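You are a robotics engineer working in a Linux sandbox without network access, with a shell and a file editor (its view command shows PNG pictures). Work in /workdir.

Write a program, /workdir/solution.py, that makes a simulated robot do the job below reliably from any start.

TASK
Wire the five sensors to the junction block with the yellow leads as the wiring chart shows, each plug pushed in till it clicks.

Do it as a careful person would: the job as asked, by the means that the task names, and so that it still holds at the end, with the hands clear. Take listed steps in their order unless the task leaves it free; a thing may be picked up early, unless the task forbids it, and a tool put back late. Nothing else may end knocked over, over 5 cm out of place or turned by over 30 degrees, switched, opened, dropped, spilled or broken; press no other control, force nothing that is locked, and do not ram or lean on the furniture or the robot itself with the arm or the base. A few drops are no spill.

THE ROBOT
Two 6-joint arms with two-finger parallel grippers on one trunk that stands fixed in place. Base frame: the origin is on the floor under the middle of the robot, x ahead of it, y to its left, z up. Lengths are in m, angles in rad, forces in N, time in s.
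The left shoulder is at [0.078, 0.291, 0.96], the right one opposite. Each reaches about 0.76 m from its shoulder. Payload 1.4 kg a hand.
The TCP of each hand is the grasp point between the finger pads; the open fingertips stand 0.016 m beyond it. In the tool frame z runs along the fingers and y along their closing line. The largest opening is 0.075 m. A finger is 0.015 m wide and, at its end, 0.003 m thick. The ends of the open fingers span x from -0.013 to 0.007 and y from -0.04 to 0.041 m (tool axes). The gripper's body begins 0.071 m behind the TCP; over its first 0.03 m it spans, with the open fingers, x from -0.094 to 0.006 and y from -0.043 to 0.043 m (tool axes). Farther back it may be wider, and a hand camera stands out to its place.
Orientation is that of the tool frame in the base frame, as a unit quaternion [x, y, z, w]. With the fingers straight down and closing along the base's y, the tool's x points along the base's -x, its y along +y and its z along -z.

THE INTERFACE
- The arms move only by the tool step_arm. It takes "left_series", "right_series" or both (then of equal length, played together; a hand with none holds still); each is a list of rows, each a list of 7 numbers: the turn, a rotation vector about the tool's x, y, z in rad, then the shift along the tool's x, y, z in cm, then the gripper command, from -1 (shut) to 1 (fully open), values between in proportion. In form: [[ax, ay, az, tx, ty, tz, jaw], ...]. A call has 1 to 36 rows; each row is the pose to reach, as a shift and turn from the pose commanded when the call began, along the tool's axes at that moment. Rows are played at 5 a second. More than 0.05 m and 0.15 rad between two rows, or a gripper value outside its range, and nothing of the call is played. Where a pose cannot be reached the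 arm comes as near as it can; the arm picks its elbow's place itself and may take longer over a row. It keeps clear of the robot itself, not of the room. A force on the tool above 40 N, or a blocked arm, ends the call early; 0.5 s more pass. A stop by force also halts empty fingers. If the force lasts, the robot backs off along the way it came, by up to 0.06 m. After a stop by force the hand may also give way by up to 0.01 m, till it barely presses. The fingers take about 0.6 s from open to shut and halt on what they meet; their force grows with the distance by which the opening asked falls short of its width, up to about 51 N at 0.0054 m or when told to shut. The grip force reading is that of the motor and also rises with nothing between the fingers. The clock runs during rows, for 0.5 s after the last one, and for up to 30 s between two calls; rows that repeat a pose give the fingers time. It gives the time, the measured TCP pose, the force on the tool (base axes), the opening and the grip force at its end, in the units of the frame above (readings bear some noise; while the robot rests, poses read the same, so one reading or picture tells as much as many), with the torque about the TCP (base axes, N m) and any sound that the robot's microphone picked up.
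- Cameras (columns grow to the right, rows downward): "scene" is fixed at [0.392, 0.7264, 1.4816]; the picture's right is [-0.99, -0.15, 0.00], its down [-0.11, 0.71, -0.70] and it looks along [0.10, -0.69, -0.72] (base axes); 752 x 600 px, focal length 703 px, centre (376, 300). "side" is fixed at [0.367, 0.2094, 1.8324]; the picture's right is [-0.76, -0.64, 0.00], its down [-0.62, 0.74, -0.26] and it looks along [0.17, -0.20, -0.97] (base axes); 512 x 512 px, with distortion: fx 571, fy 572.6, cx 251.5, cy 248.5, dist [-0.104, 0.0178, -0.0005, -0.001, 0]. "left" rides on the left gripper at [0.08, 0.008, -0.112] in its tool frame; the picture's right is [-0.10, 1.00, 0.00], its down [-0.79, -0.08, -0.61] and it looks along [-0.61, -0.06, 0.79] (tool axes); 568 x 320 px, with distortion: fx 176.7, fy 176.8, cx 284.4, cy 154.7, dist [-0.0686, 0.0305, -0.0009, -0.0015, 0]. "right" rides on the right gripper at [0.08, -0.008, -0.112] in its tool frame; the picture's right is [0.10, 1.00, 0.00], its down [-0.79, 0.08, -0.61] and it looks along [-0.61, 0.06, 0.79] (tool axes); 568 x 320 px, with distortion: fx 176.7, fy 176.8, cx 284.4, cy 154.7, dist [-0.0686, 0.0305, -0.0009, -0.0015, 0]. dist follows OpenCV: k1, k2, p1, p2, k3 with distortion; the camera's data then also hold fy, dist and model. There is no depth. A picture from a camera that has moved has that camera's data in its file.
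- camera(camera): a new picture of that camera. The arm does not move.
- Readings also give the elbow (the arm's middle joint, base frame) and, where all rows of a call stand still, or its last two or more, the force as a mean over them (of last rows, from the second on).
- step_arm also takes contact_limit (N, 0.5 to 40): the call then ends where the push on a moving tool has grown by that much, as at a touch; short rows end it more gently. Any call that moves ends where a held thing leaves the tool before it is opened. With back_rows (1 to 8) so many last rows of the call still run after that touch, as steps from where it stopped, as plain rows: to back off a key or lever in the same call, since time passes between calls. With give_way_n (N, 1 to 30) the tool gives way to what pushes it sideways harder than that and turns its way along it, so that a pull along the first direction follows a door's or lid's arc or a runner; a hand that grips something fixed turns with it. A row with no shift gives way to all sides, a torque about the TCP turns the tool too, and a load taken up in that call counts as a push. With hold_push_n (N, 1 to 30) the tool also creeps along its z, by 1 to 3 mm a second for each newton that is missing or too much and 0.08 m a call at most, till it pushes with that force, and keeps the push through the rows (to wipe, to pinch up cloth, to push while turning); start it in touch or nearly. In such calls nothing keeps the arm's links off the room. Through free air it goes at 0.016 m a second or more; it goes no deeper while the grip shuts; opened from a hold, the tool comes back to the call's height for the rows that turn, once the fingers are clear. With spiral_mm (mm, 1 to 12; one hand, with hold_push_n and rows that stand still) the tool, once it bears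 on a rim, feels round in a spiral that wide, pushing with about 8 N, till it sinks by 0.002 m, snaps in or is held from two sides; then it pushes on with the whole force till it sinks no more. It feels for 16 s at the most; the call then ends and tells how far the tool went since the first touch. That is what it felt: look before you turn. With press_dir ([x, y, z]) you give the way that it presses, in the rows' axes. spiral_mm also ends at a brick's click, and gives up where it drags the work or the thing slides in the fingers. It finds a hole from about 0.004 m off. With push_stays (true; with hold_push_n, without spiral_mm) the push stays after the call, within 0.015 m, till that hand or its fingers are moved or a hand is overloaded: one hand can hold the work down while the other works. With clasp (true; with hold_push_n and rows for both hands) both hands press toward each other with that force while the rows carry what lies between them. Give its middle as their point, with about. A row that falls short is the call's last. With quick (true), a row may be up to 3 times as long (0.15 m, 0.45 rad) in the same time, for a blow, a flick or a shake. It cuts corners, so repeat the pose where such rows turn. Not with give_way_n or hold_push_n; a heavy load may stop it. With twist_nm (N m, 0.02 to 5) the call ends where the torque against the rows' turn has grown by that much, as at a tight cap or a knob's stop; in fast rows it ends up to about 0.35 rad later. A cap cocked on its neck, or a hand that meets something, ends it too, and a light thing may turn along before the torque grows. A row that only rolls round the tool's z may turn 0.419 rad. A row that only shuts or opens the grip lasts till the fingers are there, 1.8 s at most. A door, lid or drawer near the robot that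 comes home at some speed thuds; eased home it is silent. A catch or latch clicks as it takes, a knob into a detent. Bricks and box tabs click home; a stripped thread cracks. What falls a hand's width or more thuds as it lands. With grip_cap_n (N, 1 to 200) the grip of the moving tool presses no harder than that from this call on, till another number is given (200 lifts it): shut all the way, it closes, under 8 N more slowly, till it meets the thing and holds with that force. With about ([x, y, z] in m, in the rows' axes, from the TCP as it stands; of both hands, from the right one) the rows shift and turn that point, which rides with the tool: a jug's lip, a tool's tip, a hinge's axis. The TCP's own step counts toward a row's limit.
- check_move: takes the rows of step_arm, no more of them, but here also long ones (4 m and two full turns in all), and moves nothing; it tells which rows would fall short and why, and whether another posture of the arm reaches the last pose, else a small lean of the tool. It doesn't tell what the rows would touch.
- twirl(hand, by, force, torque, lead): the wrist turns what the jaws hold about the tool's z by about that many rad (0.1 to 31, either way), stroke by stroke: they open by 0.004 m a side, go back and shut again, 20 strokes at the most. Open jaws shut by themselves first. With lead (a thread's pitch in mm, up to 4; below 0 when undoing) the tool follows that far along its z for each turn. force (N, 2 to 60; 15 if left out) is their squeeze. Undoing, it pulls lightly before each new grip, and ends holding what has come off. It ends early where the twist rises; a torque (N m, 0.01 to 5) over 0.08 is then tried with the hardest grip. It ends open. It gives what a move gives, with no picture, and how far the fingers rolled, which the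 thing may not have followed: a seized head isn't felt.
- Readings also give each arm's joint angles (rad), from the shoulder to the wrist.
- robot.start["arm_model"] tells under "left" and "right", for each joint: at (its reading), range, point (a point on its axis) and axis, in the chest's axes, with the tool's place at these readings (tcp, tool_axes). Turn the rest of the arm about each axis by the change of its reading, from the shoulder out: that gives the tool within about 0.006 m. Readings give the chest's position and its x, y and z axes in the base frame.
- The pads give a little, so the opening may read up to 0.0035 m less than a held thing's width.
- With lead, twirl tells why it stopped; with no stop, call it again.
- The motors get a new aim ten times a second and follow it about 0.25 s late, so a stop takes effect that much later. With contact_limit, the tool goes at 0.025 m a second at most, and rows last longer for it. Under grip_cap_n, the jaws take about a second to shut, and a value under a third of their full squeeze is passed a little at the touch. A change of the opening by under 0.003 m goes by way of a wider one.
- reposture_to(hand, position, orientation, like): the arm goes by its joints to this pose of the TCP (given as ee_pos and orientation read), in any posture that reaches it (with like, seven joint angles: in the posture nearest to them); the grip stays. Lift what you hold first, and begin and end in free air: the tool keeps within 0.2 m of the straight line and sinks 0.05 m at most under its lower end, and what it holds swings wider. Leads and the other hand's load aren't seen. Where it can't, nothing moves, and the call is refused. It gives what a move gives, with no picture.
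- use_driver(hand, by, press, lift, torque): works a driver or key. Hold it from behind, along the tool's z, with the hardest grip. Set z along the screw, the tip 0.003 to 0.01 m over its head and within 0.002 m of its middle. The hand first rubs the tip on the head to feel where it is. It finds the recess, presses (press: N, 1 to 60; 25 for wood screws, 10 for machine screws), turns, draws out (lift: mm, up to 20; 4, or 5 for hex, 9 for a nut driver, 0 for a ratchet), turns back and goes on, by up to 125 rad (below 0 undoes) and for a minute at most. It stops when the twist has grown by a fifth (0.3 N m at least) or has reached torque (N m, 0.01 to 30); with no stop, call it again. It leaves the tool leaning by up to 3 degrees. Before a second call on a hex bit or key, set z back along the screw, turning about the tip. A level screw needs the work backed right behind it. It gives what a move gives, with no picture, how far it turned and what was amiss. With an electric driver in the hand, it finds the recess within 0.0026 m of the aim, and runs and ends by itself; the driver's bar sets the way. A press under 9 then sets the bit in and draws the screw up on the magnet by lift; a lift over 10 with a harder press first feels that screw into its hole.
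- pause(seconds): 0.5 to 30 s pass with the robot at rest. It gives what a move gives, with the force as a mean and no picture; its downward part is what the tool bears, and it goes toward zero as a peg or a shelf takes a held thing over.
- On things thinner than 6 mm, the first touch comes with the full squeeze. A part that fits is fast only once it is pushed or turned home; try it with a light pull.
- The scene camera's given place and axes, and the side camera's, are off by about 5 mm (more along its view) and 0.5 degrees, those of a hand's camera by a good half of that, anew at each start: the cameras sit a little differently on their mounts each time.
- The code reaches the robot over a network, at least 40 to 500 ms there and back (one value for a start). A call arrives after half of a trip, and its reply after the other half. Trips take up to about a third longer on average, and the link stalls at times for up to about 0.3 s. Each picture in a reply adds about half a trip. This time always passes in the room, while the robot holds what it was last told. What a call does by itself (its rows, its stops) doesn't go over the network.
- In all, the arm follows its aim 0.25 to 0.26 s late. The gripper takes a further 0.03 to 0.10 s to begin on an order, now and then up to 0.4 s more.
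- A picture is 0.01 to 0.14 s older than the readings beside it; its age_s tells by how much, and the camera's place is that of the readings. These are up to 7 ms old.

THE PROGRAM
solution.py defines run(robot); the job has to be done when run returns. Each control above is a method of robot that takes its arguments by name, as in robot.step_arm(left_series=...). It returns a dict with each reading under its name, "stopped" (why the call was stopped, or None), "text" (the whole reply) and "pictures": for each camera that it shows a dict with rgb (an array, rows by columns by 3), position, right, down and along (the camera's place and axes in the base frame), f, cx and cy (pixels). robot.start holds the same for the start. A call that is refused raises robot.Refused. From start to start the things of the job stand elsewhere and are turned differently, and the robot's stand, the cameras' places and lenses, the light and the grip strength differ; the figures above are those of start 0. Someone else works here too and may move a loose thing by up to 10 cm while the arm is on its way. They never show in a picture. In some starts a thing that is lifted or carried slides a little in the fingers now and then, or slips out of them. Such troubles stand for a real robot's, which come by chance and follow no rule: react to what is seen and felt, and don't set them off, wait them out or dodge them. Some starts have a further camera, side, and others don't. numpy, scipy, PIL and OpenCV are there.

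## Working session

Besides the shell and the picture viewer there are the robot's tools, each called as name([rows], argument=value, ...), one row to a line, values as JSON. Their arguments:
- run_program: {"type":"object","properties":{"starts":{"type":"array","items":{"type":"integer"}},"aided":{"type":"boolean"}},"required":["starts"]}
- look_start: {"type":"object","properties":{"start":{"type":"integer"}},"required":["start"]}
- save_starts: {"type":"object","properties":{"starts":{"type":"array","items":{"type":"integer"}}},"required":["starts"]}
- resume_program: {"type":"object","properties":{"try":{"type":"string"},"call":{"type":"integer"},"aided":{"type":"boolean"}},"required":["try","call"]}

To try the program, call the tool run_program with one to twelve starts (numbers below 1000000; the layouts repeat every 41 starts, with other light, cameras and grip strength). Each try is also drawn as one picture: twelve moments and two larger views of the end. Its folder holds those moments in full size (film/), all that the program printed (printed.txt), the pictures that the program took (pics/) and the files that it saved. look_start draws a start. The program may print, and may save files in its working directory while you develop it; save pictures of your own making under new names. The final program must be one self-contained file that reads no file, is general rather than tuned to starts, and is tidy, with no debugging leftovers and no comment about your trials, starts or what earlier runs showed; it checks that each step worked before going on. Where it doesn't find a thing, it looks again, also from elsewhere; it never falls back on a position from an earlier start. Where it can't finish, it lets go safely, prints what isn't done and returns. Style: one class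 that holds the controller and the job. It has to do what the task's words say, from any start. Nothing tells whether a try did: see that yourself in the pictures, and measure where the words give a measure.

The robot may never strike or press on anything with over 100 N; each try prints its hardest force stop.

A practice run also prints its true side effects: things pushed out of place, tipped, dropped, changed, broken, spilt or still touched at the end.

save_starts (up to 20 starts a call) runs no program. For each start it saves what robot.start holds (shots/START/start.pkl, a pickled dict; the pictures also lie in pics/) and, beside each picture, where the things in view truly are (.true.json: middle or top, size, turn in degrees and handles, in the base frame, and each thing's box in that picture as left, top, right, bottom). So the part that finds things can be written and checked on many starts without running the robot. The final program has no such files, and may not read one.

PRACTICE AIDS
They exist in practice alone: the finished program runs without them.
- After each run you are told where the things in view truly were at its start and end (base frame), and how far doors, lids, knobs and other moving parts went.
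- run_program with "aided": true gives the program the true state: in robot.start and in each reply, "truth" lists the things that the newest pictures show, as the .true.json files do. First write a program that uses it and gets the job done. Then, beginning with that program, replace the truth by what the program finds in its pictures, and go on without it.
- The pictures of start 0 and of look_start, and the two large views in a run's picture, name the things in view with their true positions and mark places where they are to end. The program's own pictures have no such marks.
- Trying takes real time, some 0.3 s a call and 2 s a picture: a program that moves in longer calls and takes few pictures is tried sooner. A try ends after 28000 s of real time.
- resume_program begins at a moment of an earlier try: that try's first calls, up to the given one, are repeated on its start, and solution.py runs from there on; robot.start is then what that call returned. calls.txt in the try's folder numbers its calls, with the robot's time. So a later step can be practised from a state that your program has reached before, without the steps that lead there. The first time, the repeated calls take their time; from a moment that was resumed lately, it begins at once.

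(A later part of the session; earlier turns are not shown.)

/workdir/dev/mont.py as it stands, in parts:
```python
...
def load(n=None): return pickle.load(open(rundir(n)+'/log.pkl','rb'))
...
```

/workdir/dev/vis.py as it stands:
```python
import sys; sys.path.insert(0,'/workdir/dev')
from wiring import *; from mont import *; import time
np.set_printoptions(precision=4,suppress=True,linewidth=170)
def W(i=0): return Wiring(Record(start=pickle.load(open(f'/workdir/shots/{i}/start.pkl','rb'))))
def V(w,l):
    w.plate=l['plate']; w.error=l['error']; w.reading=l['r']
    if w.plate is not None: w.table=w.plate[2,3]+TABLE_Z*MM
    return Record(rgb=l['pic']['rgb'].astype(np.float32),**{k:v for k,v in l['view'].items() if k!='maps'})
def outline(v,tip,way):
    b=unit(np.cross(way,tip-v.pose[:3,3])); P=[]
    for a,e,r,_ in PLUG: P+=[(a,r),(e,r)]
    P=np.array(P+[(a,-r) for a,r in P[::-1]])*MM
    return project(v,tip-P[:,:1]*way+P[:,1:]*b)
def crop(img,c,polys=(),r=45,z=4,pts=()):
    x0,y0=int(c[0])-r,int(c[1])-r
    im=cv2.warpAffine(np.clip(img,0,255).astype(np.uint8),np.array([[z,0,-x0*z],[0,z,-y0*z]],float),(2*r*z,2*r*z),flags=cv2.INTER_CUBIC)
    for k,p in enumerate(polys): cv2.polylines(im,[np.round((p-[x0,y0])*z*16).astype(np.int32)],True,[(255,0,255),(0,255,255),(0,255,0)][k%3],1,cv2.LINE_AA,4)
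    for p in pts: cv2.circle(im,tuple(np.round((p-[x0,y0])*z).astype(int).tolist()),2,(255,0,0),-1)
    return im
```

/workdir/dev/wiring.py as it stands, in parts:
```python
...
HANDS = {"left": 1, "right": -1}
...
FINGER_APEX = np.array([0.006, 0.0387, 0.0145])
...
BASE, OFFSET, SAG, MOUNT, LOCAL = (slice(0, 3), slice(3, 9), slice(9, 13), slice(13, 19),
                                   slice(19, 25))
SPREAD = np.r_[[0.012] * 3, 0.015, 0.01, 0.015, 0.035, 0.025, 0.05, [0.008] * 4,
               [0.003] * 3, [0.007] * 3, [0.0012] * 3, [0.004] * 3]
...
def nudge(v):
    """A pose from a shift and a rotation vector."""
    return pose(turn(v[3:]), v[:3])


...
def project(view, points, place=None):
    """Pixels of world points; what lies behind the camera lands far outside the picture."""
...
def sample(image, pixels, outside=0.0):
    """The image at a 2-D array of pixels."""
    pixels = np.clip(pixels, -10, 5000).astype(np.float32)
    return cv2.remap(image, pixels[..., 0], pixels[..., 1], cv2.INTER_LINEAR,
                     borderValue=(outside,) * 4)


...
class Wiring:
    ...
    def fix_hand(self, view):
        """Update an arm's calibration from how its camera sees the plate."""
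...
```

View /workdir/tmp/m.png

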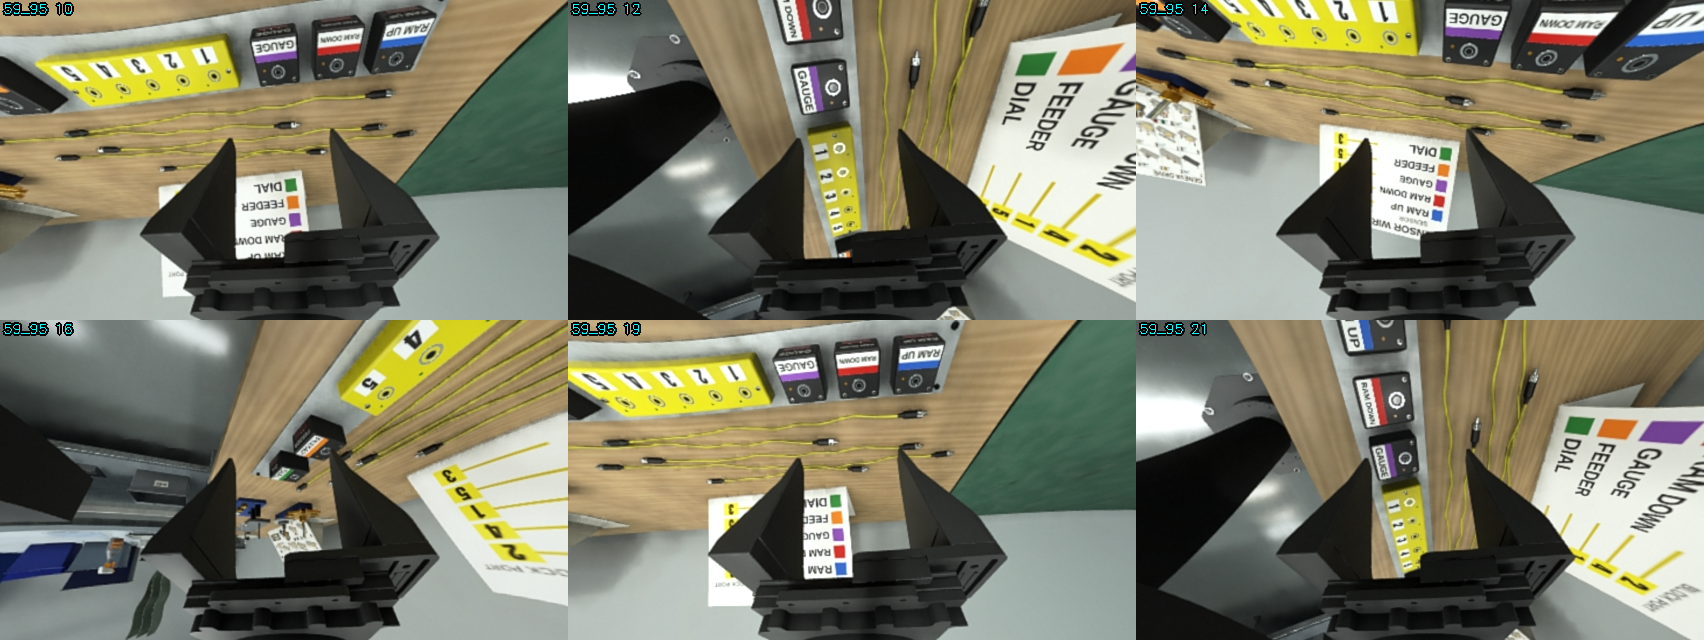

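```bash
cd /workdir && cat dev/mont.py | head -40; cat > t70.py <<'EOF'
import sys,glob,os; sys.path.insert(0,'dev')
from vis import *
import pickle
w=W()
def test(run,hand):
    log=pickle.load(open(run+'/log.pkl','rb'))
    L=[l for l in log[:16] if l['cam']==hand][:5]
    if len(L)<5: return
    views=[V(w,l) for l in L[:4]]
    w.error=L[4]['error']
    view=views[-1]; error=w.error[hand]
    bright = np.max([v.rgb.max(2) / np.percentile(v.rgb.max(2), 75) for v in views], 0)
    def tips(e): return project(view, FINGER_APEX * [[1, 1, 1], [1, -1, 1]], view.mount @ nudge(e[MOUNT])).ravel()
    grid = np.stack(np.meshgrid(np.arange(-14, 14.1, 0.25), np.arange(-14, 24.1, 0.25)), -1)
    seen=[]
    for guess in tips(error).reshape(2, 2):
        patch = sample(bright.astype(np.float32), guess + grid)
        dark = patch < 0.5 * np.percentile(patch, 5) + 0.5 * min(np.percentile(patch, 70), 1.1)
        _, labels, stats, _ = cv2.connectedComponentsWithStats(dark.astype(np.uint8))
        finger = grid[labels == 1 + stats[1:, cv2.CC_STAT_AREA].argmax()]
        top = finger[:, 1].min()
        seen += [guess[0] + finger[finger[:, 1] < top + 1.3, 0].mean(), guess[1] + top]
    print(os.path.basename(run),hand,np.round(seen-tips(error),1),np.round(seen-tips(0*error),1),np.round(error[MOUNT]*1000,1))
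for run in sorted(glob.glob('runs/05[6789]_*')):
    if os.path.exists(run+'/log.pkl'):
        for hand in HANDS:
            try: test(run,hand)
            except Exception as e: print(run,e)
EOF
python t70.py
```

```text
import sys,pickle,cv2,numpy as np,glob
def last(): return sorted(glob.glob('/workdir/runs/*'),key=lambda s:int(s.split('/')[-1].split('_')[0]))[-1]
def rundir(n): return last() if n in('l',None) else (glob.glob(f'/workdir/runs/{int(n):03d}_*')[0] if '_' not in str(n) else '/workdir/runs/%03d_start%s'%(int(n.split('_')[0]),n.split('_')[1]))
def load(n=None): return pickle.load(open(rundir(n)+'/log.pkl','rb'))
def mont(ims,cols,out='/workdir/tmp/m.png',w=None):
    if w: ims=[cv2.resize(i,(w,int(i.shape[0]*w/i.shape[1])),interpolation=cv2.INTER_CUBIC if w>i.shape[1] else cv2.INTER_AREA) for i in ims]
    ims=[i if i.ndim==3 else np.dstack([i]*3) for i in ims]
    W=max(i.shape[1] for i in ims); rows=[]
    for k in range(0,len(ims),cols):
        ch=ims[k:k+cols]; H=max(i.shape[0] for i in ch); r=np.zeros((H,W*cols,3),np.uint8)
        for j,i in enumerate(ch): r[:i.shape[0],j*W:j*W+i.shape[1]]=np.clip(i,0,255)
        rows.append(r)
    cv2.imwrite(out,np.vstack(rows)[...,::-1])
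def lab(im,t):
    im=np.ascontiguousarray(im).copy(); cv2.putText(im,str(t),(3,13),0,0.45,(0,0,0),3); cv2.putText(im,str(t),(3,13),0,0.45,(0,255,255),1); return im
if __name__=='__main__':
    L=load(sys.argv[1]); idx=eval(sys.argv[2]) if len(sys.argv)>2 and sys.argv[2]!='all' else range(len(L))
    mont([lab(L[i]['pic']['rgb'],f"{i} {L[i]['cam']} {L[i]['tag']}") for i in idx],int(sys.argv[3]) if len(sys.argv)>3 else 3,w=int(sys.argv[4]) if len(sys.argv)>4 else None)
056_start24 left [0.4 8.  4.1 7.8] [0.7 8.3 0.9 8. ] [ 1.4 -1.   5.3 -0.6 -0.8 -4. ]
057_start26 left [ 0.3 -1.  -2.8 -0.2] [-0.5 -4.5 -4.6 -3.8] [ 1.5  2.9  1.7  2.  -2.4 -3.4]
057_start26 right [ 3.1  1.  -0.2  0. ] [ 1.9 -0.8 -1.6 -1.9] [ 1.1  1.4  0.1 -1.1  0.1 -1.3]
057_start27 left [ 1.1  1.  -1.4  1.8] [ 0.6  0.4 -1.2  1. ] [ 0.5  1.3 -1.   4.  -1.9 -2. ]
057_start27 right [2.3 1.8 0.  1. ] [-1.7  2.8 -1.5  2.2] [ 2.3 -0.5 -4.1 -0.5  0.8 -0.4]
057_start28 left [-0.7 -2.8  0.  -3. ] [0.6 1.4 3.3 0.7] [-1.4 -2.8 -3.3  0.8 -3.5 -2.3]
057_start28 right [1.5 2.  0.5 0.8] [-0.5  1.4  1.1  0.4] [ 0.6  0.5 -4.3 -3.3 -0.1 -0.8]
057_start29 left [-0.4  0.  -0.4  0.5] [-1.3  0.1 -1.2  0.6] [ 0.8  0.2 -0.2  1.7 -0.4 -0.6]
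057_start29 right [2.2 6.2 2.7 6.2] [3.2 5.4 4.7 5.4] [-1.   0.2 -1.7 -5.  -2.  -1. ]
057_start30 left [ 2.8 -1.8 -0.  -0.8] [-0.3 -2.7 -0.4 -2.2] [ 1.5  1.3 -4.4 -1.5  0.3 -2.6]
057_start30 right [ 4.4  4.2 -1.3  3.5] [ 4.7  1.3 -0.9  0.4] [-0.2  2.2 -0.2 -2.2 -0.6 -1. ]
057_start31 left [0.3 1.7 2.  2. ] [0.2 1.7 2.3 1.9] [-0.1  0.4 -0.6  1.8 -0.  -0.7]
057_start31 right [ 4.4  3.2 -0.8  1.8] [ 2.8  1.7 -2.5  0. ] [ 1.2  1.3 -0.  -0.4  1.5 -1. ]
057_start32 left [1.4 0.2 0.6 1. ] [1.3 1.5 3.  2. ] [-0.5 -0.7 -3.9 -1.2 -2.6 -0.3]
057_start32 right [2.6 1.8 0.3 1.2] [2.1 2.6 1.8 2.5] [-0.3 -0.7 -3.3 -1.5 -0.9  1.5]
057_start33 left [ 3.6  0.8 -0.4  1.5] [-0.3  1.9 -3.4  2.6] [ 2.2 -0.7 -1.4  0.5  4.1  1.7]
057_start33 right [ 1.7  3.2 -2.   2.8] [ 1.   2.4 -2.9  1.9] [ 0.4  0.4  0.2 -2.   1.6  0.6]
058_start34 left [ 0.8 -1.8 -3.5 -1. ] [ 1.  -4.2 -2.5 -3.5] [-0.1  1.7 -1.3 -3.8 -2.5 -1.3]
058_start34 right [ 0.8  2.2 -1.1  1.8] [-1.5  3.1 -1.8  2.6] [ 1.2 -0.9 -2.9 -4.2  0.4 -1.6]
058_start35 left [-1.4 -4.  -0.6 -4. ] [-2.4 -2.5  0.1 -2.6] [ 0.3 -0.4 -2.6  3.3 -0.9  0.2]
058_start35 right [ 1.8  0.  -1.   0.2] [ 2.  -4.3 -0.3 -4.1] [-0.6  3.6 -0.6 -0.2  1.3  0.8]
058_start36 left [ 2.2 -0.5  0.2 -0.5] [-2.2  0.6 -0.8  0.2] [ 2.5 -0.1 -5.5 -0.3 -1.  -1.9]
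058_start36 right [ 1.1 -0.5 -0.5 -0.5] [0.5 0.9 3.  1.3] [-0.9 -0.9 -6.6 -2.2 -2.  -0.5]
058_start37 left [ 2.6 -1.8 -0.9 -1. ] [-2.7 -3.3 -4.5 -3. ] [ 4.1  2.  -2.6  1.4 -1.3 -4.5]
058_start37 right [ 0.8  1.  -0.7  0. ] [-0.5  3.1  1.3  2.5] [-0.1 -2.  -5.6 -4.9 -1.4 -0.3]
058_start38 left [ 2.2 -0.2  1.3 -1. ] [0.3 1.3 2.2 0. ] [ 1.  -0.5 -4.5  0.4 -2.8 -3. ]
058_start38 right [ 3.   2.5 -0.9  1.5] [ 1.9  0.3 -2.6 -0.8] [ 1.1  1.6  0.9 -0.6  0.9 -0.4]
058_start39 left [ 0.1  2.  -1.9  2.5] [ 0.3  2.1 -0.1  2.5] [-0.6  0.5 -2.4  1.6 -1.6 -0.1]
058_start39 right [1.3 2.5 0.5 1.8] [1.3 1.9 2.2 1.3] [-0.7  0.5 -2.8 -2.5  0.1  0.3]
058_start40 left [ 0.1  1.2 -1.1  1.8] [-2.7  1.7 -2.4  2.3] [ 1.5 -0.4 -2.3 -1.9  1.2  2. ]
058_start40 right [ 3.5  2.2 -0.4  2. ] [ 3.1 -1.8 -1.7 -2.3] [ 0.4  2.7  1.3 -4.3  2.3 -0.7]
058_start69 left [-0.1 -1.2 -0.2 -0.8] [-0.7 -2.8 -0.8 -2.4] [ 0.6  1.8  0.2  3.8 -0.6 -1.5]
058_start69 right [ 1.4  2.  -0.6  0.8] [-0.9  1.1 -2.  -0. ] [ 1.2  0.9 -1.6 -0.1  2.4  0.5]
058_start71 left [-0.6  0.  -4.4  0.8] [-1.6  1.1 -4.2  1.4] [ 0.6 -0.4 -2.   0.1 -1.8 -3.5]
058_start71 right [ 2.8  2.5 -1.1  2.2] [ 1.7  4.7 -0.4  4.8] [-0.3 -1.1 -2.7  3.6  3.3  2.1]
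059_start101 left [2.6 1.2 1.5 1.8] [0.2 1.4 0.4 1.9] [ 1.4 -0.1 -2.  -1.2  0.6  0.9]
059_start101 right [ 3.6  3.  -0.4  2. ] [ 4.6 -0.3 -1.2 -1.5] [-0.2  2.4  2.8  0.   0.3  0.9]
059_start105 left [ 2.6  0.  -2.2  0.5] [ 3.   0.6 -0.6  1. ] [-0.7 -0.4 -2.  -1.  -1.5 -0.4]
059_start105 right [ 3.1  3.8 -1.4  3. ] [ 0.6  5.4 -1.3  5. ] [ 0.6 -0.8 -4.5  0.9  2.5  0.4]
059_start106 left [-0.1 -2.5 -2.4 -2.2] [-0.1 -2.4 -2.3 -2.3] [ 0.4 -0.2 -0.2 -1.7 -2.6 -1.9]
059_start106 right [ 0.6  2.  -2.   1.5] [-3.3  1.4 -3.9  1.2] [ 1.7  0.7 -3.3 -0.9  4.6  2. ]
059_start82 left [ 1.9 -1.  -0.2 -0.8] [ 1.4 -5.2  0.3 -5.1] [ 0.4  3.8 -1.5  0.4 -2.2 -1.9]
059_start82 right [ 3.   1.  -0.8  0.2] [-1.  -2.8 -4.  -3.6] [ 2.4  3.  -1.5 -2.8  4.2 -0.4]
059_start84 left [-0.1 -2.2 -2.8 -1.2] [-0.  -4.  -1.1 -3.1] [-0.7  1.8 -2.6 -0.4 -0.8  0.3]
059_start84 right [ 1.5  2.8 -2.5  2.5] [-4.6  1.5 -9.2  1.3] [4.4 1.1 0.6 0.9 5.8 1.6]
059_start86 left [ 2.8 -1.5  0.2 -1. ] [1.3 0.9 1.5 0.8] [ 0.4 -1.3 -4.7 -0.5 -1.4 -2.7]
059_start86 right [ 1.   1.8 -2.1  1. ] [ 0.8 -0.   0.1 -0.5] [-0.8  1.1 -3.8 -5.5 -0.1  1.3]
059_start88 left [ 1.6 -1.  -0.7 -0.8] [-0.5  0.4 -0.2  0.5] [ 0.3 -0.6 -4.3 -0.3  2.5  0.9]
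059_start88 right [ 0.8  0.  -2.1 -0.5] [ 0.1 -0.1 -1.  -0.3] [-0.8  0.6 -2.8  1.8  3.9  2.1]
059_start92 left [ 2.8 -1.  -1.   0. ] [ 0.8 -0.9 -0.2 -0.1] [ 0.7  0.5 -4.7 -0.6 -0.6 -0. ]
059_start92 right [ 1.5  1.5 -2.   1. ] [-2.6  1.7 -3.7  1.5] [ 2.  -0.2 -4.3 -3.2  3.1  0.5]
059_start95 left [ 3.4  1.5 -4.7  2.8] [ 2.4 -0.8 -7.7  0.6] [ 1.7  1.4  3.2 -0.6 -0.2 -0.9]
059_start96 left [ 4.4 -0.2  0.  -0.5] [ 3.3 -3.5  0.1 -3.8] [ 0.9  2.6 -2.  -2.9 -2.5 -0.6]
059_start96 right [ 1.3  2.5 -1.8  2. ] [-0.   3.9 -2.1  3.7] [ 0.5 -1.1 -1.7  0.3  1.2  1.4]
059_start97 left [ 0.1 -2.2 -1.1 -1.8] [ 2.9 -4.2  3.2 -4. ] [-2.5  1.5 -2.6 -3.7 -3.1 -2.1]
059_start97 right [ 0.4  0.5 -0.9  0. ] [ 1.7 -1.7  2.  -2.2] [-1.5  1.4 -2.5 -4.9 -1.8 -0.3]
059_start99 left [-0.3 -6.2 -1.8 -5.2] [ 0.  -6.7 -1.7 -5.7] [-0.   0.1  0.4 -1.4 -0.8 -0.6]
059_start99 right [-0.7  3.8 -1.7  3. ] [-0.1  2.1 -1.2  1.3] [-0.7  1.1  0.  -2.1  1.4  0.6]
```

```bash
cd /workdir && cat > t71.py <<'EOF'
import sys,glob,os; sys.path.insert(0,'dev')
from vis import *
import wiring
log=load('59_95')
for l in log:
    if l['cam']=='left': print(l['tag'], l['view']['opening'], l['view']['K'][0,0], np.round(l['error']['left'][MOUNT]*1000,1))
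for sp in (0.003,0.0045,0.02):
    SPREAD[15]=sp
    w=W(); 
    w.plate=log[-1]['plate']
    for l in log:
        if l['cam']=='left' and l['plate'] is not None:
            w.reading=l['r']; v=Record(rgb=l['pic']['rgb'].astype(np.float32),**{k:v for k,v in l['view'].items() if k!='maps'})
            w.fix_hand(v)
    print(sp,v.fixed,np.round(w.error['left'][MOUNT]*1000,1),np.round(np.sqrt(np.diag(w.doubt['left'])[MOUNT])*1000,1))
import pickle
E=[]
for run in sorted(glob.glob('runs/05[789]_*')):
    st=sorted(glob.glob(run+'/state_*.pkl'),key=lambda s:int(s.split('_')[-1][:-4]))
    if st:
        s=pickle.load(open(st[-1],'rb'))
        for h in HANDS: E.append(s['error'][h][MOUNT]*1000)
E=np.array(E); print(E.mean(0),E.std(0),E.min(0),E.max(0))
EOF
python t71.py; python dev/sm.py 59 | grep -vE '^[0-9]+ P[0-9][lr] -?[0-9]+,-?[0-9]+ o1[0-9.]+( c)? v[-0-9.]+ p OK( c)?$' | cut -c1-220
```

```text
3  0.0749 176.7 [0. 0. 0. 0. 0. 0.]
10  0.0749 176.7 [ 0.1 -0.4  0.7  0.5  0.3  0.7]
12  0.0749 176.7 [ 2.3  2.5  2.7 -0.7  1.4 -0.1]
14  0.0749 176.7 [ 1.5  1.3  3.9  0.9  0.2 -0.4]
16  0.0749 176.7 [ 1.7  1.4  3.2 -0.6 -0.2 -0.9]
19  0.0749 176.7 [ 2.   1.3  3.6 -0.4  0.  -1. ]
21  0.0749 176.7 [ 2.1  1.5  3.8 -1.9  0.3 -0.9]
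23  0.0749 176.7 [ 1.8  1.1  4.  -1.5  0.4 -0.6]
25  0.0749 176.7 [ 1.9  1.   4.  -2.2  0.  -1. ]
28  0.0749 176.7 [ 2.2  0.7  4.6 -2.8 -0.1 -1.2]
30  0.0749 176.7 [ 2.1  0.8  4.7 -2.9  0.  -1.1]
32  0.0749 176.7 [ 2.   0.7  4.6 -2.4 -0.  -1. ]
34  0.0749 176.7 [ 2.   0.7  4.5 -2.5 -0.  -1. ]
0.003 True [ 2.   0.8  4.4 -2.5 -0.  -1. ] [1.1 1.3 1.5 3.4 4.8 5.8]
0.0045 True [ 2.1  0.3  5.1 -2.8  0.  -1.1] [1.1 1.4 1.6 3.4 4.8 5.8]
0.02 True [ 2.2 -0.2  5.9 -2.9  0.2 -1.1] [1.1 1.4 1.7 3.4 4.8 5.8]
[ 0.0796 -1.0336  0.479  -6.5639  0.908  -0.9866] [1.5136 2.0089 3.3533 3.5934 3.0836 3.7232] [ -3.8874  -5.7144  -7.591  -15.1383  -5.561  -10.1055] [4.6268 3.8237 7.634  0.9506 9.3675 5.5784]
== 59_start101
 FREE o12.5 freed
314 P6l 65,272 high o12.1 c v-2.9 p OK
442 P5l 62,461 high o12.5 v-2.5 p OK
673 P9r 197,-148 o12.1 v-2. p OK [724 1143s
== 59_start105
28 P0r 56,-207 o12.4 {stopped in row 5 (right hand): the force on the tool passed } v-5.4 p OK
416 Sr 188,-187 o12.8 LEFT
437 Sr 182,-196 o12.8
521 REHANGl 304,-374 high o12.8 c
645 Sl 50,332 high o12.6
665 P5l 78,416 o12.4 v-5.3 p OK [718 1044s
== 59_start106
48 P0r 101,-245 o12.4 v-6.1 p {stopped in row 4 (right hand): the arm was blocked; the comm} OK {stopped in row 15 (right hand): the arm was blocked; the com} {stopped in row 14 (right hand): the arm was blocked; the com
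176 P3l 145,-198 high o12.9 v-4.4 p OK
307 REHANGr 183,-503 o12.3 c
434 Sr 57,-399 o12.3
452 P8r 114,-375
511 P2l 166,188 high o12.2 c v-2.6 p OK
574 P9r 182,-343 o12.7 c {heard: thud} LEFT
728 P5l 203,208 o12.7 v-1.8 p OK [785 1319s
== 059_start82
342 P4l 166,226 o12.9 c v-2.8 p p OK
486 REHANGr 284,242 o13.1 c
615 Sr 61,-359 o12.5
633 Sr 80,-389 o12.4
652 Sr 95,-389 o13.1
670 REPLUGr 110,-369 {heard: pop} c p OK
741 Sr 126,-263 o12.4 c
773 P9r 80,-396 o12.4 v-4.7 p p OK [853 1463s
== 059_start84
30 P4l 110,328 o12.0 v-3.2 p p OK
338 P7l 180,249 high o12.0 v-4.3 p OK
395 P3r 164,-367 o12.5 c v-3.3 p c p OK
537 P1r 221,-132 o12.6 c v-4.8 c p p p p OK
689 P5l 100,257 o12.0 c v-1.8 p OK [760 1048s
== 059_start86
 FREE FREE FREE FREE o12.8 LEFT freed FREE o12.8 freed
233 Sl 266,390 o12.8
255 P0r 78,-72 o12.5 v-0.8
349 Sl 107,21 o13.1
494 P8r 84,-201
593 P6l 51,101 high o12.5 c v-0.8 p OK
717 P9r 176,-298 c
865 P5l 208,264 o12.2 v-0.8 p OK [912 1436s
== 059_start88
28 P0r 50,-228 high o12.1 v-5.5 p OK
79 P7l 53,369 high o12.1 v-5.3 p OK
343 Sl 214,169 o12.9 c c
451 Sr 166,-258 o12.5
528 REHANGr 327,236 LEFT o8.6
552 REHANGr 326,230 o12.9 c c
624 P1r 108,-276 o12.9 c v-0.2 c p OK
705 REPLUGl 305,-132 {heard: pop} c p OK
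775 Sl 117,335 o12.5
796 P5l 80,423
802 Sl 76,422 o12.5
820 Sl 92,329 o12.5
838 P5l 84,409 o12.5 c v-1.7 p OK [908 1394s
== 059_start92
38 REHANGr 59,149 o12.3 c
102 Sr 139,-185
106 Sr 137,-190 o12.3
355 Sr 238,-334 o12.3 c c
452 Sl 127,-60 high o13.0 c SHED-
513 P7l 96,121
527 P7l 96,122
541 Sl 96,121
555 Sl 97,123
569 REPLUGl 96,122 {heard: pop} c p OK
689 Sl 229,265 o12.3 c
721 Sr 119,-134 o12.3 c c
764 P3r 82,-177 o12.5 c v-3.9 c p OK
853 P6l 48,229 c
1009 P5l 219,246 high o12.7 c v-0.2 p OK AGAIN c AGAIN c AGAIN c AGAIN c AGAIN c [1205 2264s
== 059_start95
 [35 92s
== 059_start96
375 P2l 252,181
381 Sl 256,179 o12.9 c
532 REHANGl 314,-246 o12.7 c
645 Sl 102,413 o12.9
664 Sl 192,393 o12.7 c
695 P5l 110,424 o12.9 LEFT v-1.1
740 P5l 60,310 o12.6 v-3.2 p OK [794 1312s
== 059_start97
 FREE FREE o12.4 freed
259 P4l 74,322 high o12.1 c v-3.3 p OK
428 P9r 63,-178 high o12.1 c v-4.5 p OK
611 P1r 218,-394 high o12.7 v-3.3 p OK
663 Sl 221,182 o12.7
684 P5l 136,421 o12.4 c v-2.2 p OK [752 1310s
== 059_start99
 FREE o12.5 freed
75 P0l 167,-305
235 Sl 198,268 high o12.5
593 P9r 163,-245 o12.5 v-2. p OK [645 1260s
```

```bash
cd /workdir && cat dev/lg.sh; dev/lg.sh 59_105 28 60 xxx 260; echo; dev/lg.sh 59_106 48 110 xxx 330
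```

```text
#!/bin/bash
# lg.sh run_start from to
r=$(printf "%03d_start%s" ${1%_*} ${1#*_})
awk -v a=$2 -v b=$3 '{n=substr($1,2)+0; if(n>=a&&n<=b){$2="";print}}' /workdir/runs/$r/out.txt | grep -vE "${4:-CHECKPOINT}" | cut -c1-${5:-140}
[28  survey 1 sure 6s
[28  PLUG 0 [ 0.0564 -0.2072 -0.0255] [-0.0985 -0.9951 0. ] ('right', (0.0), 0.25, (0.0))
[31  pick fit [ 0.0585 -0.2012 -0.0255] [-0.0699 -0.9976 0. ] 0.5369
[33  pick fit [ 0.0583 -0.2015 -0.0255] [-0.0906 -0.9959 0. ] 0.5276
[38  landed [ 0.3 -0.5 -1.5] [ 0.1 -0.1 -0. ] [-6.4 -2.1 2.5]
[39  gentle 0.0131 [ 1. -0.2 -1.4] [ 0.1 -0.2 -0.1]
[40  shut 0.0124 35.2 [ 0.4 -0.7 -1.4] [ 0.1 -0.1 -0.2]
[41  lifted est [31.3 -0. 18.3] 76 0 tilt 90
[42  seen est [32.5 0.1 17.5] 78 0.32 tilt 92
[42  pivot plan (0, 0, 0.6)
[47  >> step_arm stopped in row 5 (right hand): the force on the tool passed its limit at 40 N (the readings are from after the stop); the commanded pose is now the measured one
[54  pivot 2.6 [17.9 8.3 3.8 -5.4] 5.7
[56  flat est [18.2 0.1 38.7] 34 0 tilt 1
[59  look right False [ 2. 121.] [ 0. 0. -0.] [-0. 0. 0.]
[59  walled est [13. 0.3 37.4] 33 0.18 tilt 2

[48  survey 5 sure 9s
[48  PLUG 0 [ 0.1014 -0.2448 -0.0255] [ 0.073 -0.9973 0. ] ('right', (0.0), 0.25, (0.13))
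[51  pick fit [ 0.1027 -0.2439 -0.0255] [ 0.0414 -0.9991 0. ] 0.5652
[53  pick fit [ 0.1029 -0.2429 -0.0255] [ 0.0666 -0.9978 0. ] 0.5891
[56  landed [-0.1 -0.1 0.3] [ 0.1 -0.1 0.1] [-1.6 -1.8 3.4]
[57  gentle 0.0132 [-0. -0.2 0.2] [0.1 0. 0.1]
[58  shut 0.0124 55.5 [ 0. -0.2 0.2] [-0.1 0. 0.1]
[59  lifted est [31.8 0. 19.4] 76 0 tilt 90
[60  seen est [33.1 -0.1 18.5] 78 0.32 tilt 92
[60  pivot plan (2, 0, 0.6)
[69  pivot 2.6 [12.4 4.5 0.8 -6.1] 4.9
[71  flat est [18.5 -0.1 40.1] 34 0 tilt 1
[74  walled est [15.3 -0.6 41.2] 36 0.3 tilt 2
[79  over est [15.3 -0.6 41.2] 36 0.3 tilt 0
[79  again est [16.8 -1. 41.3] 38 0.26 tilt 2
[93  touch est [15.3 -0.6 41.2] 36 0.3 tilt 1
[94  press 4 [-6.9 -1.8 -1.9] [-2.9 -5.7 2.6]
[95  press 9 [-7.9 -2.5 -3.8] [-1. -1.3 8.4]
[96  press 15 [-8.8 -4.3 -6.1] [ 2.1 3. 14.9]
[97  >> step_arm stopped in row 4 (right hand): the arm was blocked; the commanded pose is now the measured one
[99  press 16 [-3.5 1.9 -0.1] [2.3 2.4 0. ]
[100  >> step_arm heard: snap
[100  >> step_arm stopped in row 15 (right hand): the arm was blocked; the commanded pose is now the measured one
[102  press 16 [-0.9 2.5 -8.7] [1.2 0.6 0.3]
[103  >> step_arm stopped in row 14 (right hand): the arm was blocked; the commanded pose is now the measured one
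[105  press 19 [-0.6 1.4 -9.9] [-2.3 -3.9 -0.8]
[109  CHECKPOINT None
[110  survey 1 UNSURE 181,-503:m0.57l28 209,-281:m0.43l8 79,-331:m0.42l12 177,-356:m0.39l11 margin 18 2s
```

```bash
cd /workdir && sed -n 140,400p src/00_head.py; cat src/10_kin.py src/15_clear.py src/20_move.py
```

```text
def sight(view, pixels):
    """Unit directions of pixels in the world."""
    pixels = np.asarray(pixels, float)
    flat = cv2.undistortPointsIter(pixels.reshape(-1, 1, 2), view.K, view.dist, None, None,
                                   (3, 30, 1e-8)).reshape(-1, 2)
    rays = np.c_[flat, np.ones(len(flat))] @ view.pose[:3, :3].T
    return unit(rays).reshape(pixels.shape[:-1] + (3,))


def at_height(view, pixels, z):
    rays, eye = sight(view, pixels), view.pose[:3, 3]
    return eye + rays * (z - eye[2]) / np.minimum(rays[..., 2:], -1e-3)


def sample(image, pixels, outside=0.0):
    """The image at a 2-D array of pixels."""
    pixels = np.clip(pixels, -10, 5000).astype(np.float32)
    return cv2.remap(image, pixels[..., 0], pixels[..., 1], cv2.INTER_LINEAR,
                     borderValue=(outside,) * 4)


def blur(image, sigma):
    return cv2.GaussianBlur(image, (0, 0), sigma)


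def ramp(value, low, high):
    return np.clip((value - low) / (high - low), 0, 1)


class Wiring:
    """The controller of both arms and the wiring job."""

    def __init__(self, robot):
        self.robot = robot
        self.reading = dict(robot.start)
        self.links = {hand: self.measure_links(hand) for hand in HANDS}
        self.error = {hand: np.zeros(len(SPREAD)) for hand in HANDS}
        self.doubt = {hand: np.diag(SPREAD ** 2) for hand in HANDS}
        self.aim = {hand: self.joints(hand) for hand in HANDS}
        self.load = {hand: np.zeros(6) for hand in HANDS}
        self.pull = {hand: np.zeros(6) for hand in HANDS}
        self.sounds = []
        self.fixed_at = dict(self.aim)
        self.jaw = {hand: 0.075 for hand in HANDS}
        self.pattern = self.plug_pattern()
        self.plate = None
        self.table = None
        self.chart = None
        self.chart_home = None
        self.chart_place = None
        self.cameras = {}
        self.empty = {}
        self.wiring = {}
        self.seated = set()
        self.tugged = set()
        self.handled = np.zeros(3)
        self.wall_misses = np.zeros(len(WALLS))
        self.layout = None

    # ---------------------------------------------------------------- kinematics

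    def measure_links(self, hand):
        """Link lengths and joint ranges, from the arm model turned to a square posture."""
        model = self.robot.start["arm_model"][hand]
        square = np.array([0, 0, 0, np.pi / 2, 0, np.pi / 2, 0])
        chain, points, ranges = pose(np.eye(3), self.robot.start["chest position"]), [], []
        for joint, along in zip((0, 1, 3, 4, 5, 6), (2, 1, 1, 1, 2, 0)):
            point = apply(chain, model["point"][joint])
            axis = chain[:3, :3] @ unit(model["axis"][joint])
            rotation = turn(axis * (square[joint] - model["at"][joint]))
            chain = pose(rotation, point - rotation @ point) @ chain
            points.append(point)
            ranges.append(np.sort(np.sign(axis[along]) * (model["range"][joint] - square[joint])))
        ranges[-1] = ranges[-1] + (0.05, -0.05)  # The arm strays near the ends of its last joint.
        fore, tcp = points[3] - points[2], apply(chain, model["tcp"])
        return Record(foot=np.r_[points[0][:2], points[1][2]], shoulder=(points[1] - points[0])[0],
                      upper=(points[2] - points[1])[2], fore=np.hypot(fore[0], fore[2]),
                      bend=np.arctan2(fore[0], fore[2]), wrist=(points[4] - points[3])[0],
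                      tool=np.array([points[5][2] - tcp[2], 0, tcp[0] - points[4][0]]),
                      ranges=np.array(ranges))

    def forward(self, hand, q):
        arm = self.links[hand]
        fore, pitch = q[1] + q[2] + arm.bend, q[1] + q[2] + q[3]
        reach = (arm.shoulder + arm.upper * np.sin(q[1]) + arm.fore * np.sin(fore)
                 + arm.wrist * np.cos(pitch))
        height = arm.upper * np.cos(q[1]) + arm.fore * np.cos(fore) - arm.wrist * np.sin(pitch)
        a, b, c, d, e = turn([[0, 0, q[0]], [0, pitch, 0], [0, 0, q[4]], [q[5], 0, 0],
                              [0, np.pi / 2, 0]])
        rotation = a @ b @ c @ d @ e
        return pose(rotation, arm.foot + a @ [reach, 0, height] + rotation @ arm.tool)

    def inverse(self, hand, tool):
        """Joint angles for a pose; beyond reach the elbow's angle leaves its range."""
        arm = self.links[hand]
        centre = apply(tool, -arm.tool) - arm.foot
        swing = np.arctan2(centre[1], centre[0])
        m = turn([0, 0, -swing]) @ tool[:3, :3]
        pitch = np.arctan2(-m[2, 2], m[0, 2])
        reach = np.hypot(centre[0], centre[1]) - arm.shoulder - arm.wrist * np.cos(pitch)
        height = centre[2] + arm.wrist * np.sin(pitch)
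        cosine = (reach ** 2 + height ** 2 - arm.upper ** 2 - arm.fore ** 2) / (
            2 * arm.upper * arm.fore)
        elbow = np.arccos(max(cosine, -1)) if cosine <= 1 else 1 - cosine
        lean = np.arctan2(reach, height) - np.arctan2(arm.fore * np.sin(elbow),
                                                      arm.upper + arm.fore * np.cos(elbow))
        return np.array([swing, lean, elbow - arm.bend, pitch - lean - elbow + arm.bend,
                         np.arcsin(np.clip(m[1, 2], -1, 1)), np.arctan2(m[1, 0], m[1, 1])])

    def jacobian(self, hand, q, point):
        """How a point of the tool moves with each joint."""
        here = apply(self.forward(hand, q), point)
        return np.array([apply(self.forward(hand, q + 1e-5 * step), point) - here
                         for step in np.eye(6)]).T / 1e-5

    def margin(self, hand, q):
        """How far (rad) a posture is from the joints' ends and from a straight elbow."""
        arm = self.links[hand]
        return min((q - arm.ranges[:, 0]).min(), (arm.ranges[:, 1] - q).min(),
                   (q[2] + arm.bend - 0.2) / 2)

    def read_pose(self, hand):
        return pose(Rotation.from_quat(self.reading[hand + "_orientation"]).as_matrix(),
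                    self.reading[hand + "_ee_pos"])

    def joints(self, hand):
        return self.inverse(hand, self.read_pose(hand))

    @staticmethod
    def joint_error(q, error):
        pitch = q[1] + q[2] + q[3]
        load = [2 * np.sin(q[1]) - 1, np.cos(q[1] + q[2]) - 1, np.cos(pitch),
                np.sin(pitch) * np.sin(q[4])]
        return error[OFFSET] + np.r_[0, error[SAG] * load, 0]

    def kinship(self, hand, q):
        """How much of the error seen at the last camera fix still holds in posture q."""
        return np.exp(-np.linalg.norm(q - self.fixed_at[hand]) / 0.8)

    def tool(self, hand, q=None, error=None):
        """Where the tool truly is when the joints read q."""
        q = self.joints(hand) if q is None else q
        error = self.error[hand] if error is None else error
        arm = shifted(self.forward(hand, q + self.joint_error(q, error)), error[BASE])
        return arm @ nudge(error[LOCAL] * self.kinship(hand, q))

    def posture(self, hand, tool):
        """The joint readings at which the tool truly has this pose."""
        error = self.error[hand]
        tool = shifted(tool, -error[BASE])
        q = self.inverse(hand, tool) - error[OFFSET]
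        tool = tool @ nudge(-error[LOCAL] * self.kinship(hand, q))
        return self.inverse(hand, tool) - self.joint_error(q, error)

    # ----------------------------------------------------------------- clearance

    @staticmethod
    def fittings():
        """The plate, the block and the sensors as boxes in the plate's frame."""
        return np.array([(-55, -340, TABLE_Z, 35, 350, PLATE_Z), (-40, -110, TABLE_Z, 22, 110, 0)]
                        + [(-38, y - 25, TABLE_Z, 20, y + 25, SENSOR_Z) for y in SENSOR_Y]) * MM

    def obstacles(self):
        """The block, the sensors and the seated plugs as boxes in the plate's frame."""
        return np.vstack([self.fittings()[1:]] + [
            np.tile(SOCKETS[s], 2) + np.array([-5, -5, 0, 5, 5, 40]) * MM for s in self.seated])

    def on_plate(self, points):
        return apply(np.linalg.inv(self.plate), points)

    def ground(self, points):
        """The height of the table or the plate under each of these points."""
        low, high = self.fittings()[0].reshape(2, 3)
        points = self.on_plate(points)
        above_plate = ((points > low) & (points < high))[..., :2].all(-1)
        return self.table + (PLATE_Z - TABLE_Z) * MM * above_plate

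    @staticmethod
    def hand_balls(opening):
        """Balls that cover the fingers, the gripper and the camera: centres and radii."""
        balls = [(-44, 0, z, 33) for z in (-120, -150, -180, -205)]
        balls += [(87, 0, -125, 17), (55, 0, -132, 8), (20, 0, -138, 8)]
        for side in (1, -1):
            balls += [(x, 30 * side, -86, 17) for x in (-80, -44, -8)]
            for t in np.linspace(0.1, 1, 6):
                y = side * (opening / MM / 2 + 1.5 + 18 * t)
                balls += [(5 - 3 * t, y, 14 - 60 * t, 2 + 6 * t),
                          (-2 - 84 * t, y, 14 - 68 * t, 2 + 6 * t)]
        balls = np.array(balls) * MM
        return balls[:, :3], balls[:, 3]

    def room(self, hand, tool, push=None, point=None):
        """The hand's clearance (m) in a pose, where 0.1 rad to a joint's end counts as 1 cm."""
        aim = self.posture(hand, tool)
        if self.margin(hand, aim) < 0:
            return 0.1 * self.margin(hand, aim)
        room = 0.1 * self.margin(hand, aim)
        if push is not None:
            aim = aim + self.strain(hand, aim, push, point)
        centres, radii = self.hand_balls(AJAR)
        balls, chest = apply(tool, centres), self.robot.start["chest position"]
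        boxes = [*self.obstacles(), (-1, -1, -1, 1, 1, TABLE_Z * MM - 0.008),
                 (-0.1, -1, -1, 1, -0.5, 0.08)]
        gaps = [gap(self.on_plate(balls), np.array(boxes)), gap(balls - chest, TRUNK),
                gap(apply(self.forward(hand, aim), centres) - chest, TRUNK)]
        if self.chart is not None:
            gaps.append(gap(apply(np.linalg.inv(self.chart), balls), CARD) - 0.012)
        return min(room, 0.1 * self.margin(hand, aim), (np.hstack(gaps).min(1) - radii).min())

    def tangle(self, tool, more=()):
        """How many of a hand's fingertips, heel and camera are among the finished leads' loops.

        The sensors in more count as wired already.
        """
        wired = [s for s in SENSORS if s in more or {s, self.wiring.get(s)} <= self.seated]
        spans = [np.sort(SOCKETS[[s, self.wiring[s]], 1]) for s in wired]
        loops = [(-0.02, low - 0.02, -1, 0.12, high + 0.02, 0.07) for low, high in spans]
        gaps = gap(self.on_plate(apply(tool, HOOKS)), np.reshape(loops, (-1, 6)))
        return ramp(gaps.min(1, initial=1), 0.05, 0).sum()

    def nearest_posture(self, hand, tool, elbow=0.36):
        """A posture within range, its elbow bent this much or more, at or near a pose."""
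        arm = self.links[hand]
        for _ in range(40):
            q = self.posture(hand, tool)
            if q[2] + arm.bend > elbow:
                break
            tool = shifted(tool, 0.005 * unit((arm.foot - tool[:3, 3]) * [1, 1, 0]))
        return np.clip(q, arm.ranges[:, 0] + 0.03, arm.ranges[:, 1] - 0.03)

    # -------------------------------------------------------------------- motion

    def note(self, reply):
        self.reading = reply
        self.sounds += str(reply.get("heard", "")).replace(",", " ").split()
        return reply

    def force(self, hand):
        return np.array(self.reading.get(hand + "_mean force",
                                         self.reading[hand + "_contact_force"]))

    def rows(self, hand, origin, postures):
        origin = self.forward(hand, origin)
        moves = [between(origin, self.forward(hand, q)) for q in postures]
        return {hand + "_series": [np.r_[m[3:], 100 * m[:3], self.jaw[hand] / 0.0375 - 1].tolist()
                                   for m in moves]}

    def relax(self, hand):
        """Command the arm to be where it is, so that its command is known again."""
        here = self.read_pose(hand)
        self.aim[hand] = self.joints(hand)
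        self.load[hand] = self.pull[hand] = np.zeros(6)
        for away in (0, 0.005, 0.015):
            goal = shifted(here, [away, 0, away])
            try:
                self.note(self.robot.reposture_to(
                    hand=hand, position=goal[:3, 3].tolist(),
                    orientation=Rotation.from_matrix(goal[:3, :3]).as_quat().tolist(),
                    like=list(self.reading[hand + "_joint angles"])))
            except self.robot.Refused:
                continue
            self.aim[hand] = self.inverse(hand, goal)
            return

    def play(self, hand, postures, **options):
        """Command these postures in turn, in steps short enough; True if all were played."""
        path = [self.aim[hand]]
        for goal in postures:
            start = path[-1]
            for count in itertools.count(1):
                steps = [start + (goal - start) * k / count for k in range(count + 1)]
                tools = [self.forward(hand, q) for q in steps]
                moves = np.array([between(a, b) for a, b in zip(tools, tools[1:])])
                if (np.linalg.norm(moves.reshape(-1, 2, 3), axis=2) < (0.04, 0.14)).all():
                    break
            path += steps[1:]
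        for first in range(0, len(path) - 1, 36):
            part = path[first:first + 37]
            reply = self.note(self.robot.step_arm(**self.rows(hand, part[0], part[1:]), **options))
            self.aim[hand] = part[-1]
            if reply["stopped"] or "out of reach" in reply["text"]:
                for stopped in HANDS if reply["stopped"] else [hand]:
                    self.relax(stopped)
                return False
        return True

    def set_jaw(self, hand, opening, rows=2, **options):
        self.jaw[hand] = opening
        return self.play(hand, [self.aim[hand]] * rows, **options)

    @staticmethod
    def lag(q):
        """How far each joint trails its command through friction."""
        return JOINT_LAG * [1, 0.55 + 1.1 * max(np.sin(q[1]), 0), 1, 1, 1, 1]

    def strain(self, hand, q, push, point):
        """How far the commands must lead the soft joints for a point of the tool to push so."""
        return self.jacobian(hand, q, point).T @ push / JOINT_STIFFNESS

    def glide(self, hand, goal, step=0.02, push=(0, 0, 0), point=(0, 0, 0), urge=2.0, **options):
        """Take the tool along a straight line, at its end pushing with a point of it.

        Each joint's command leads by its friction; a joint that fell short before leads by more,
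        up to urge times as much.
        """
        q = self.joints(hand)
        start = self.tool(hand)
        move = between(start, goal)
        before = self.load[hand]
        after = self.pull[hand] + self.strain(hand, self.posture(hand, goal), push, point)
        count = int(np.ceil(max(np.linalg.norm(move[:3]) / step, np.linalg.norm(move[3:]) / 0.1,
                                np.abs(after - before).max() / 0.015, 1)))
        lead, path = self.aim[hand] - q - before, []
        for k in range(1, count + 1):
            ahead = self.posture(hand, start @ nudge(move * k / count))
            way, lag = np.sign(ahead - q), self.lag(ahead)
            share = ramp(np.abs(ahead - q) * count, 0.0005, 0.002)
            lead = np.clip(lead + share * (way * np.maximum(way * lead, 0.7 * lag) - lead),
                           -urge * lag, urge * lag)
            path.append(ahead + lead + before + (after - before) * k / count)
            q = ahead
        self.load[hand] = after
        return self.play(hand, path + path[-1:], **options)

    def settle(self, hand, goal, point, within, tries=4):
        """Close in on a pose until a point of the tool is within these x, y, z bounds of it.

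        With a plug in the hand, what the joints trail by beyond their friction is the pull of
        its cable, and is made up for.
        """
        for _ in range(tries):
            if (np.abs(apply(goal, point) - apply(self.tool(hand), point)) < within).all():
                break
            if self.holds_plug(hand):
                lag = self.lag(self.joints(hand))
                lead = self.aim[hand] - self.joints(hand) - self.load[hand]
                pull = self.pull[hand] + lead - np.clip(lead, -1.5 * lag, 1.5 * lag)
                self.load[hand] = self.pull[hand] = np.clip(pull, -7 * lag, 7 * lag)
            self.glide(hand, goal, 0.008)

    def route(self, hand, goal, height):
        """Postures up to this height over the plate, across, and down."""
        first, last = self.joints(hand), self.nearest_posture(hand, goal)
        if self.parked(hand):
            first[0] = 0.6 * HANDS[hand]
        ends = np.array([self.tool(hand, first)[:3, 3], goal[:3, 3]])
        tops = np.c_[ends[:, :2], np.maximum(ends[:, 2], self.plate[2, 3] + height)]
        count = int(max(np.linalg.norm(tops[1] - tops[0]) / 0.035,
                        np.abs(last - first).max() / 0.12)) + 2
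        rise, fall = ((tops - ends)[:, 2] / 0.035 + 2).astype(int)
        stations = [(0, p) for p in np.linspace(ends[0], tops[0], rise)[1:-1]]
        stations += zip(np.linspace(0, 1, count), np.linspace(*tops, count))
        stations += [(1, p) for p in np.linspace(tops[1], ends[1], fall)[1:-1]]
        path = []
        for share, place in stations:
            rotation = self.tool(hand, first + share * (last - first))[:3, :3]
            path.append(self.nearest_posture(hand, pose(rotation, place)))
        return path + [last]

    def rise(self, hand, height):
        """Raise the hand slowly, drawing it in where the arm would be stretched."""
        goal = self.nearest_posture(hand, shifted(self.tool(hand), height * UP), 0.3)
        self.glide(hand, self.tool(hand, goal), 0.01)

    def tug(self, hand):
        """The moment about the shoulder (N m) with which something holds a rising hand back.

        Friction, which shows as a force along the arm the more the straighter it is, is left out.
        """
        tool, force, arm = self.tool(hand), self.force(hand), self.links[hand]
        along = unit(apply(tool, -arm.tool) - arm.foot)
        friction = max(4.5 / max(self.joints(hand)[2] + arm.bend, 0.1) - 4, 0)
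        force = force - along * np.clip(force @ along, -friction, friction)
        force[2] = min(force[2], 0)
        return np.linalg.norm(np.cross(tool[:3, 3] - arm.foot, force))

    def feel(self, hand, tools, limit=2.8):
        """Go through these poses in short steps; False as soon as something tugs at the hand."""
        seen = []  #DEV
        for tool in tools:
            first, last = self.aim[hand], self.nearest_posture(hand, tool, 0.6)
            way = distance(*(apply(self.forward(hand, q), HOOKS) for q in (first, last))).max()
            for q in np.linspace(first, last, int(way / 0.02) + 2)[1:]:
                self.play(hand, [q])
                seen.append(self.tug(hand))  #DEV
                if self.tug(hand) > limit:
                    self.p('felt', np.round(seen, 1))  #DEV
                    self.tugged |= self.seated
                    return False
        self.p('felt', np.round(seen, 1))  #DEV
        return True

    def get_clear(self, hand, toward):
        """Raise the hand higher than the loops reach, and a little toward a place.

        Where a loop tugs at its heel or at its camera, the hand tips that down to shed it. A loop
        that stays lies between the fingers: then the hand lets go again, and this gives False.
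        """
        self.p('CLEAR', round(self.tangle(self.tool(hand)), 1))  #DEV
        start, nod, jaw = self.tool(hand), 0, self.jaw[hand]
        aside = (toward - start[:3, 3]) * [1, 1, 0]
        aside *= 0.1 / max(np.linalg.norm(aside), 0.1)
        tools = rising = [shifted(start, (self.table + height - start[2, 3]) * UP + share * aside)
                          for height, share in ((0.14, 0.15), (0.19, 0.5), (0.25, 1))]
        for _ in range(6):
            if self.feel(hand, tools, 3.6 if nod else 2.8):
                break
            if nod and self.jaw[hand] < AJAR:
                self.p('TRAPPED'); [self.look(c, tag='trapped') for c in self.cameras]  #DEV
                self.play(hand, self.route(hand, start, -np.inf))
                self.set_jaw(hand, AJAR)
                tools, nod = rising, 0
                continue
            tool = self.tool(hand)
            wrist, side = apply(tool, WRIST) - 0.03 * UP, tool[:3, 1]
            at_heel = side @ self.reading[hand + "_ft_torque"] > -0.05 * self.force(hand)[2]
            nod = -nod or (1.2 if at_heel else -1.2)
            self.p('SHED', nod, self.on_plate(tool[:3, 3]), self.force(hand), self.reading[hand + '_ft_torque']); [self.look(c, tag='caught') for c in self.cameras]  #DEV
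            rotation = turn(nod * side) @ axes(-UP, np.cross(UP, side))
            tipped = pose(rotation, wrist - rotation @ WRIST)
            self.play(hand, [self.nearest_posture(hand, shifted(tool, -0.02 * UP))])
            tools = [shifted(tipped, max(self.table + height - wrist[2], 0) * UP)
                     for height in (0.22, 0.32, 0.42)]
        return self.jaw[hand] == jaw

    def travel(self, hand, goal, height=CRUISE, onward=()):
        """Take the hand to a pose, and on to these postures; True if it got there.

        Where the finished leads' loops stand, it goes straight down, and up by feel.
        """
        self.load[hand] = self.pull[hand] = np.zeros(6)
        leaves, enters = (tool[2, 3] < self.table + 0.08 and self.tangle(tool) > 0
                          for tool in (self.tool(hand), goal))
        if leaves and not self.get_clear(hand, goal[:3, 3]):
            return False
        path = self.route(hand, goal, max(height, CRUISE) if leaves or enters else height)
        path += onward
        arrived = self.play(hand, path + path[-1:])
        if not arrived:
            self.tugged |= self.seated
        return arrived

    def parked(self, hand):
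        return HANDS[hand] * self.joints(hand)[0] > 1.5

    def park(self, hand):
        """Swing an arm out to its side, clear of the other arm and of the cameras' views."""
        ahead, aside = (np.array([HANDS[hand] * swing, -0.1, 0.15, 1.35, 0, 0])
                        for swing in (0.6, 1.75))
        if self.plate is None:
            self.play(hand, [ahead, aside])
        elif not self.parked(hand):
            self.travel(hand, self.tool(hand, ahead), 0.2, [aside])

    def park_both(self):
        for hand in HANDS:
            self.park(hand)
```

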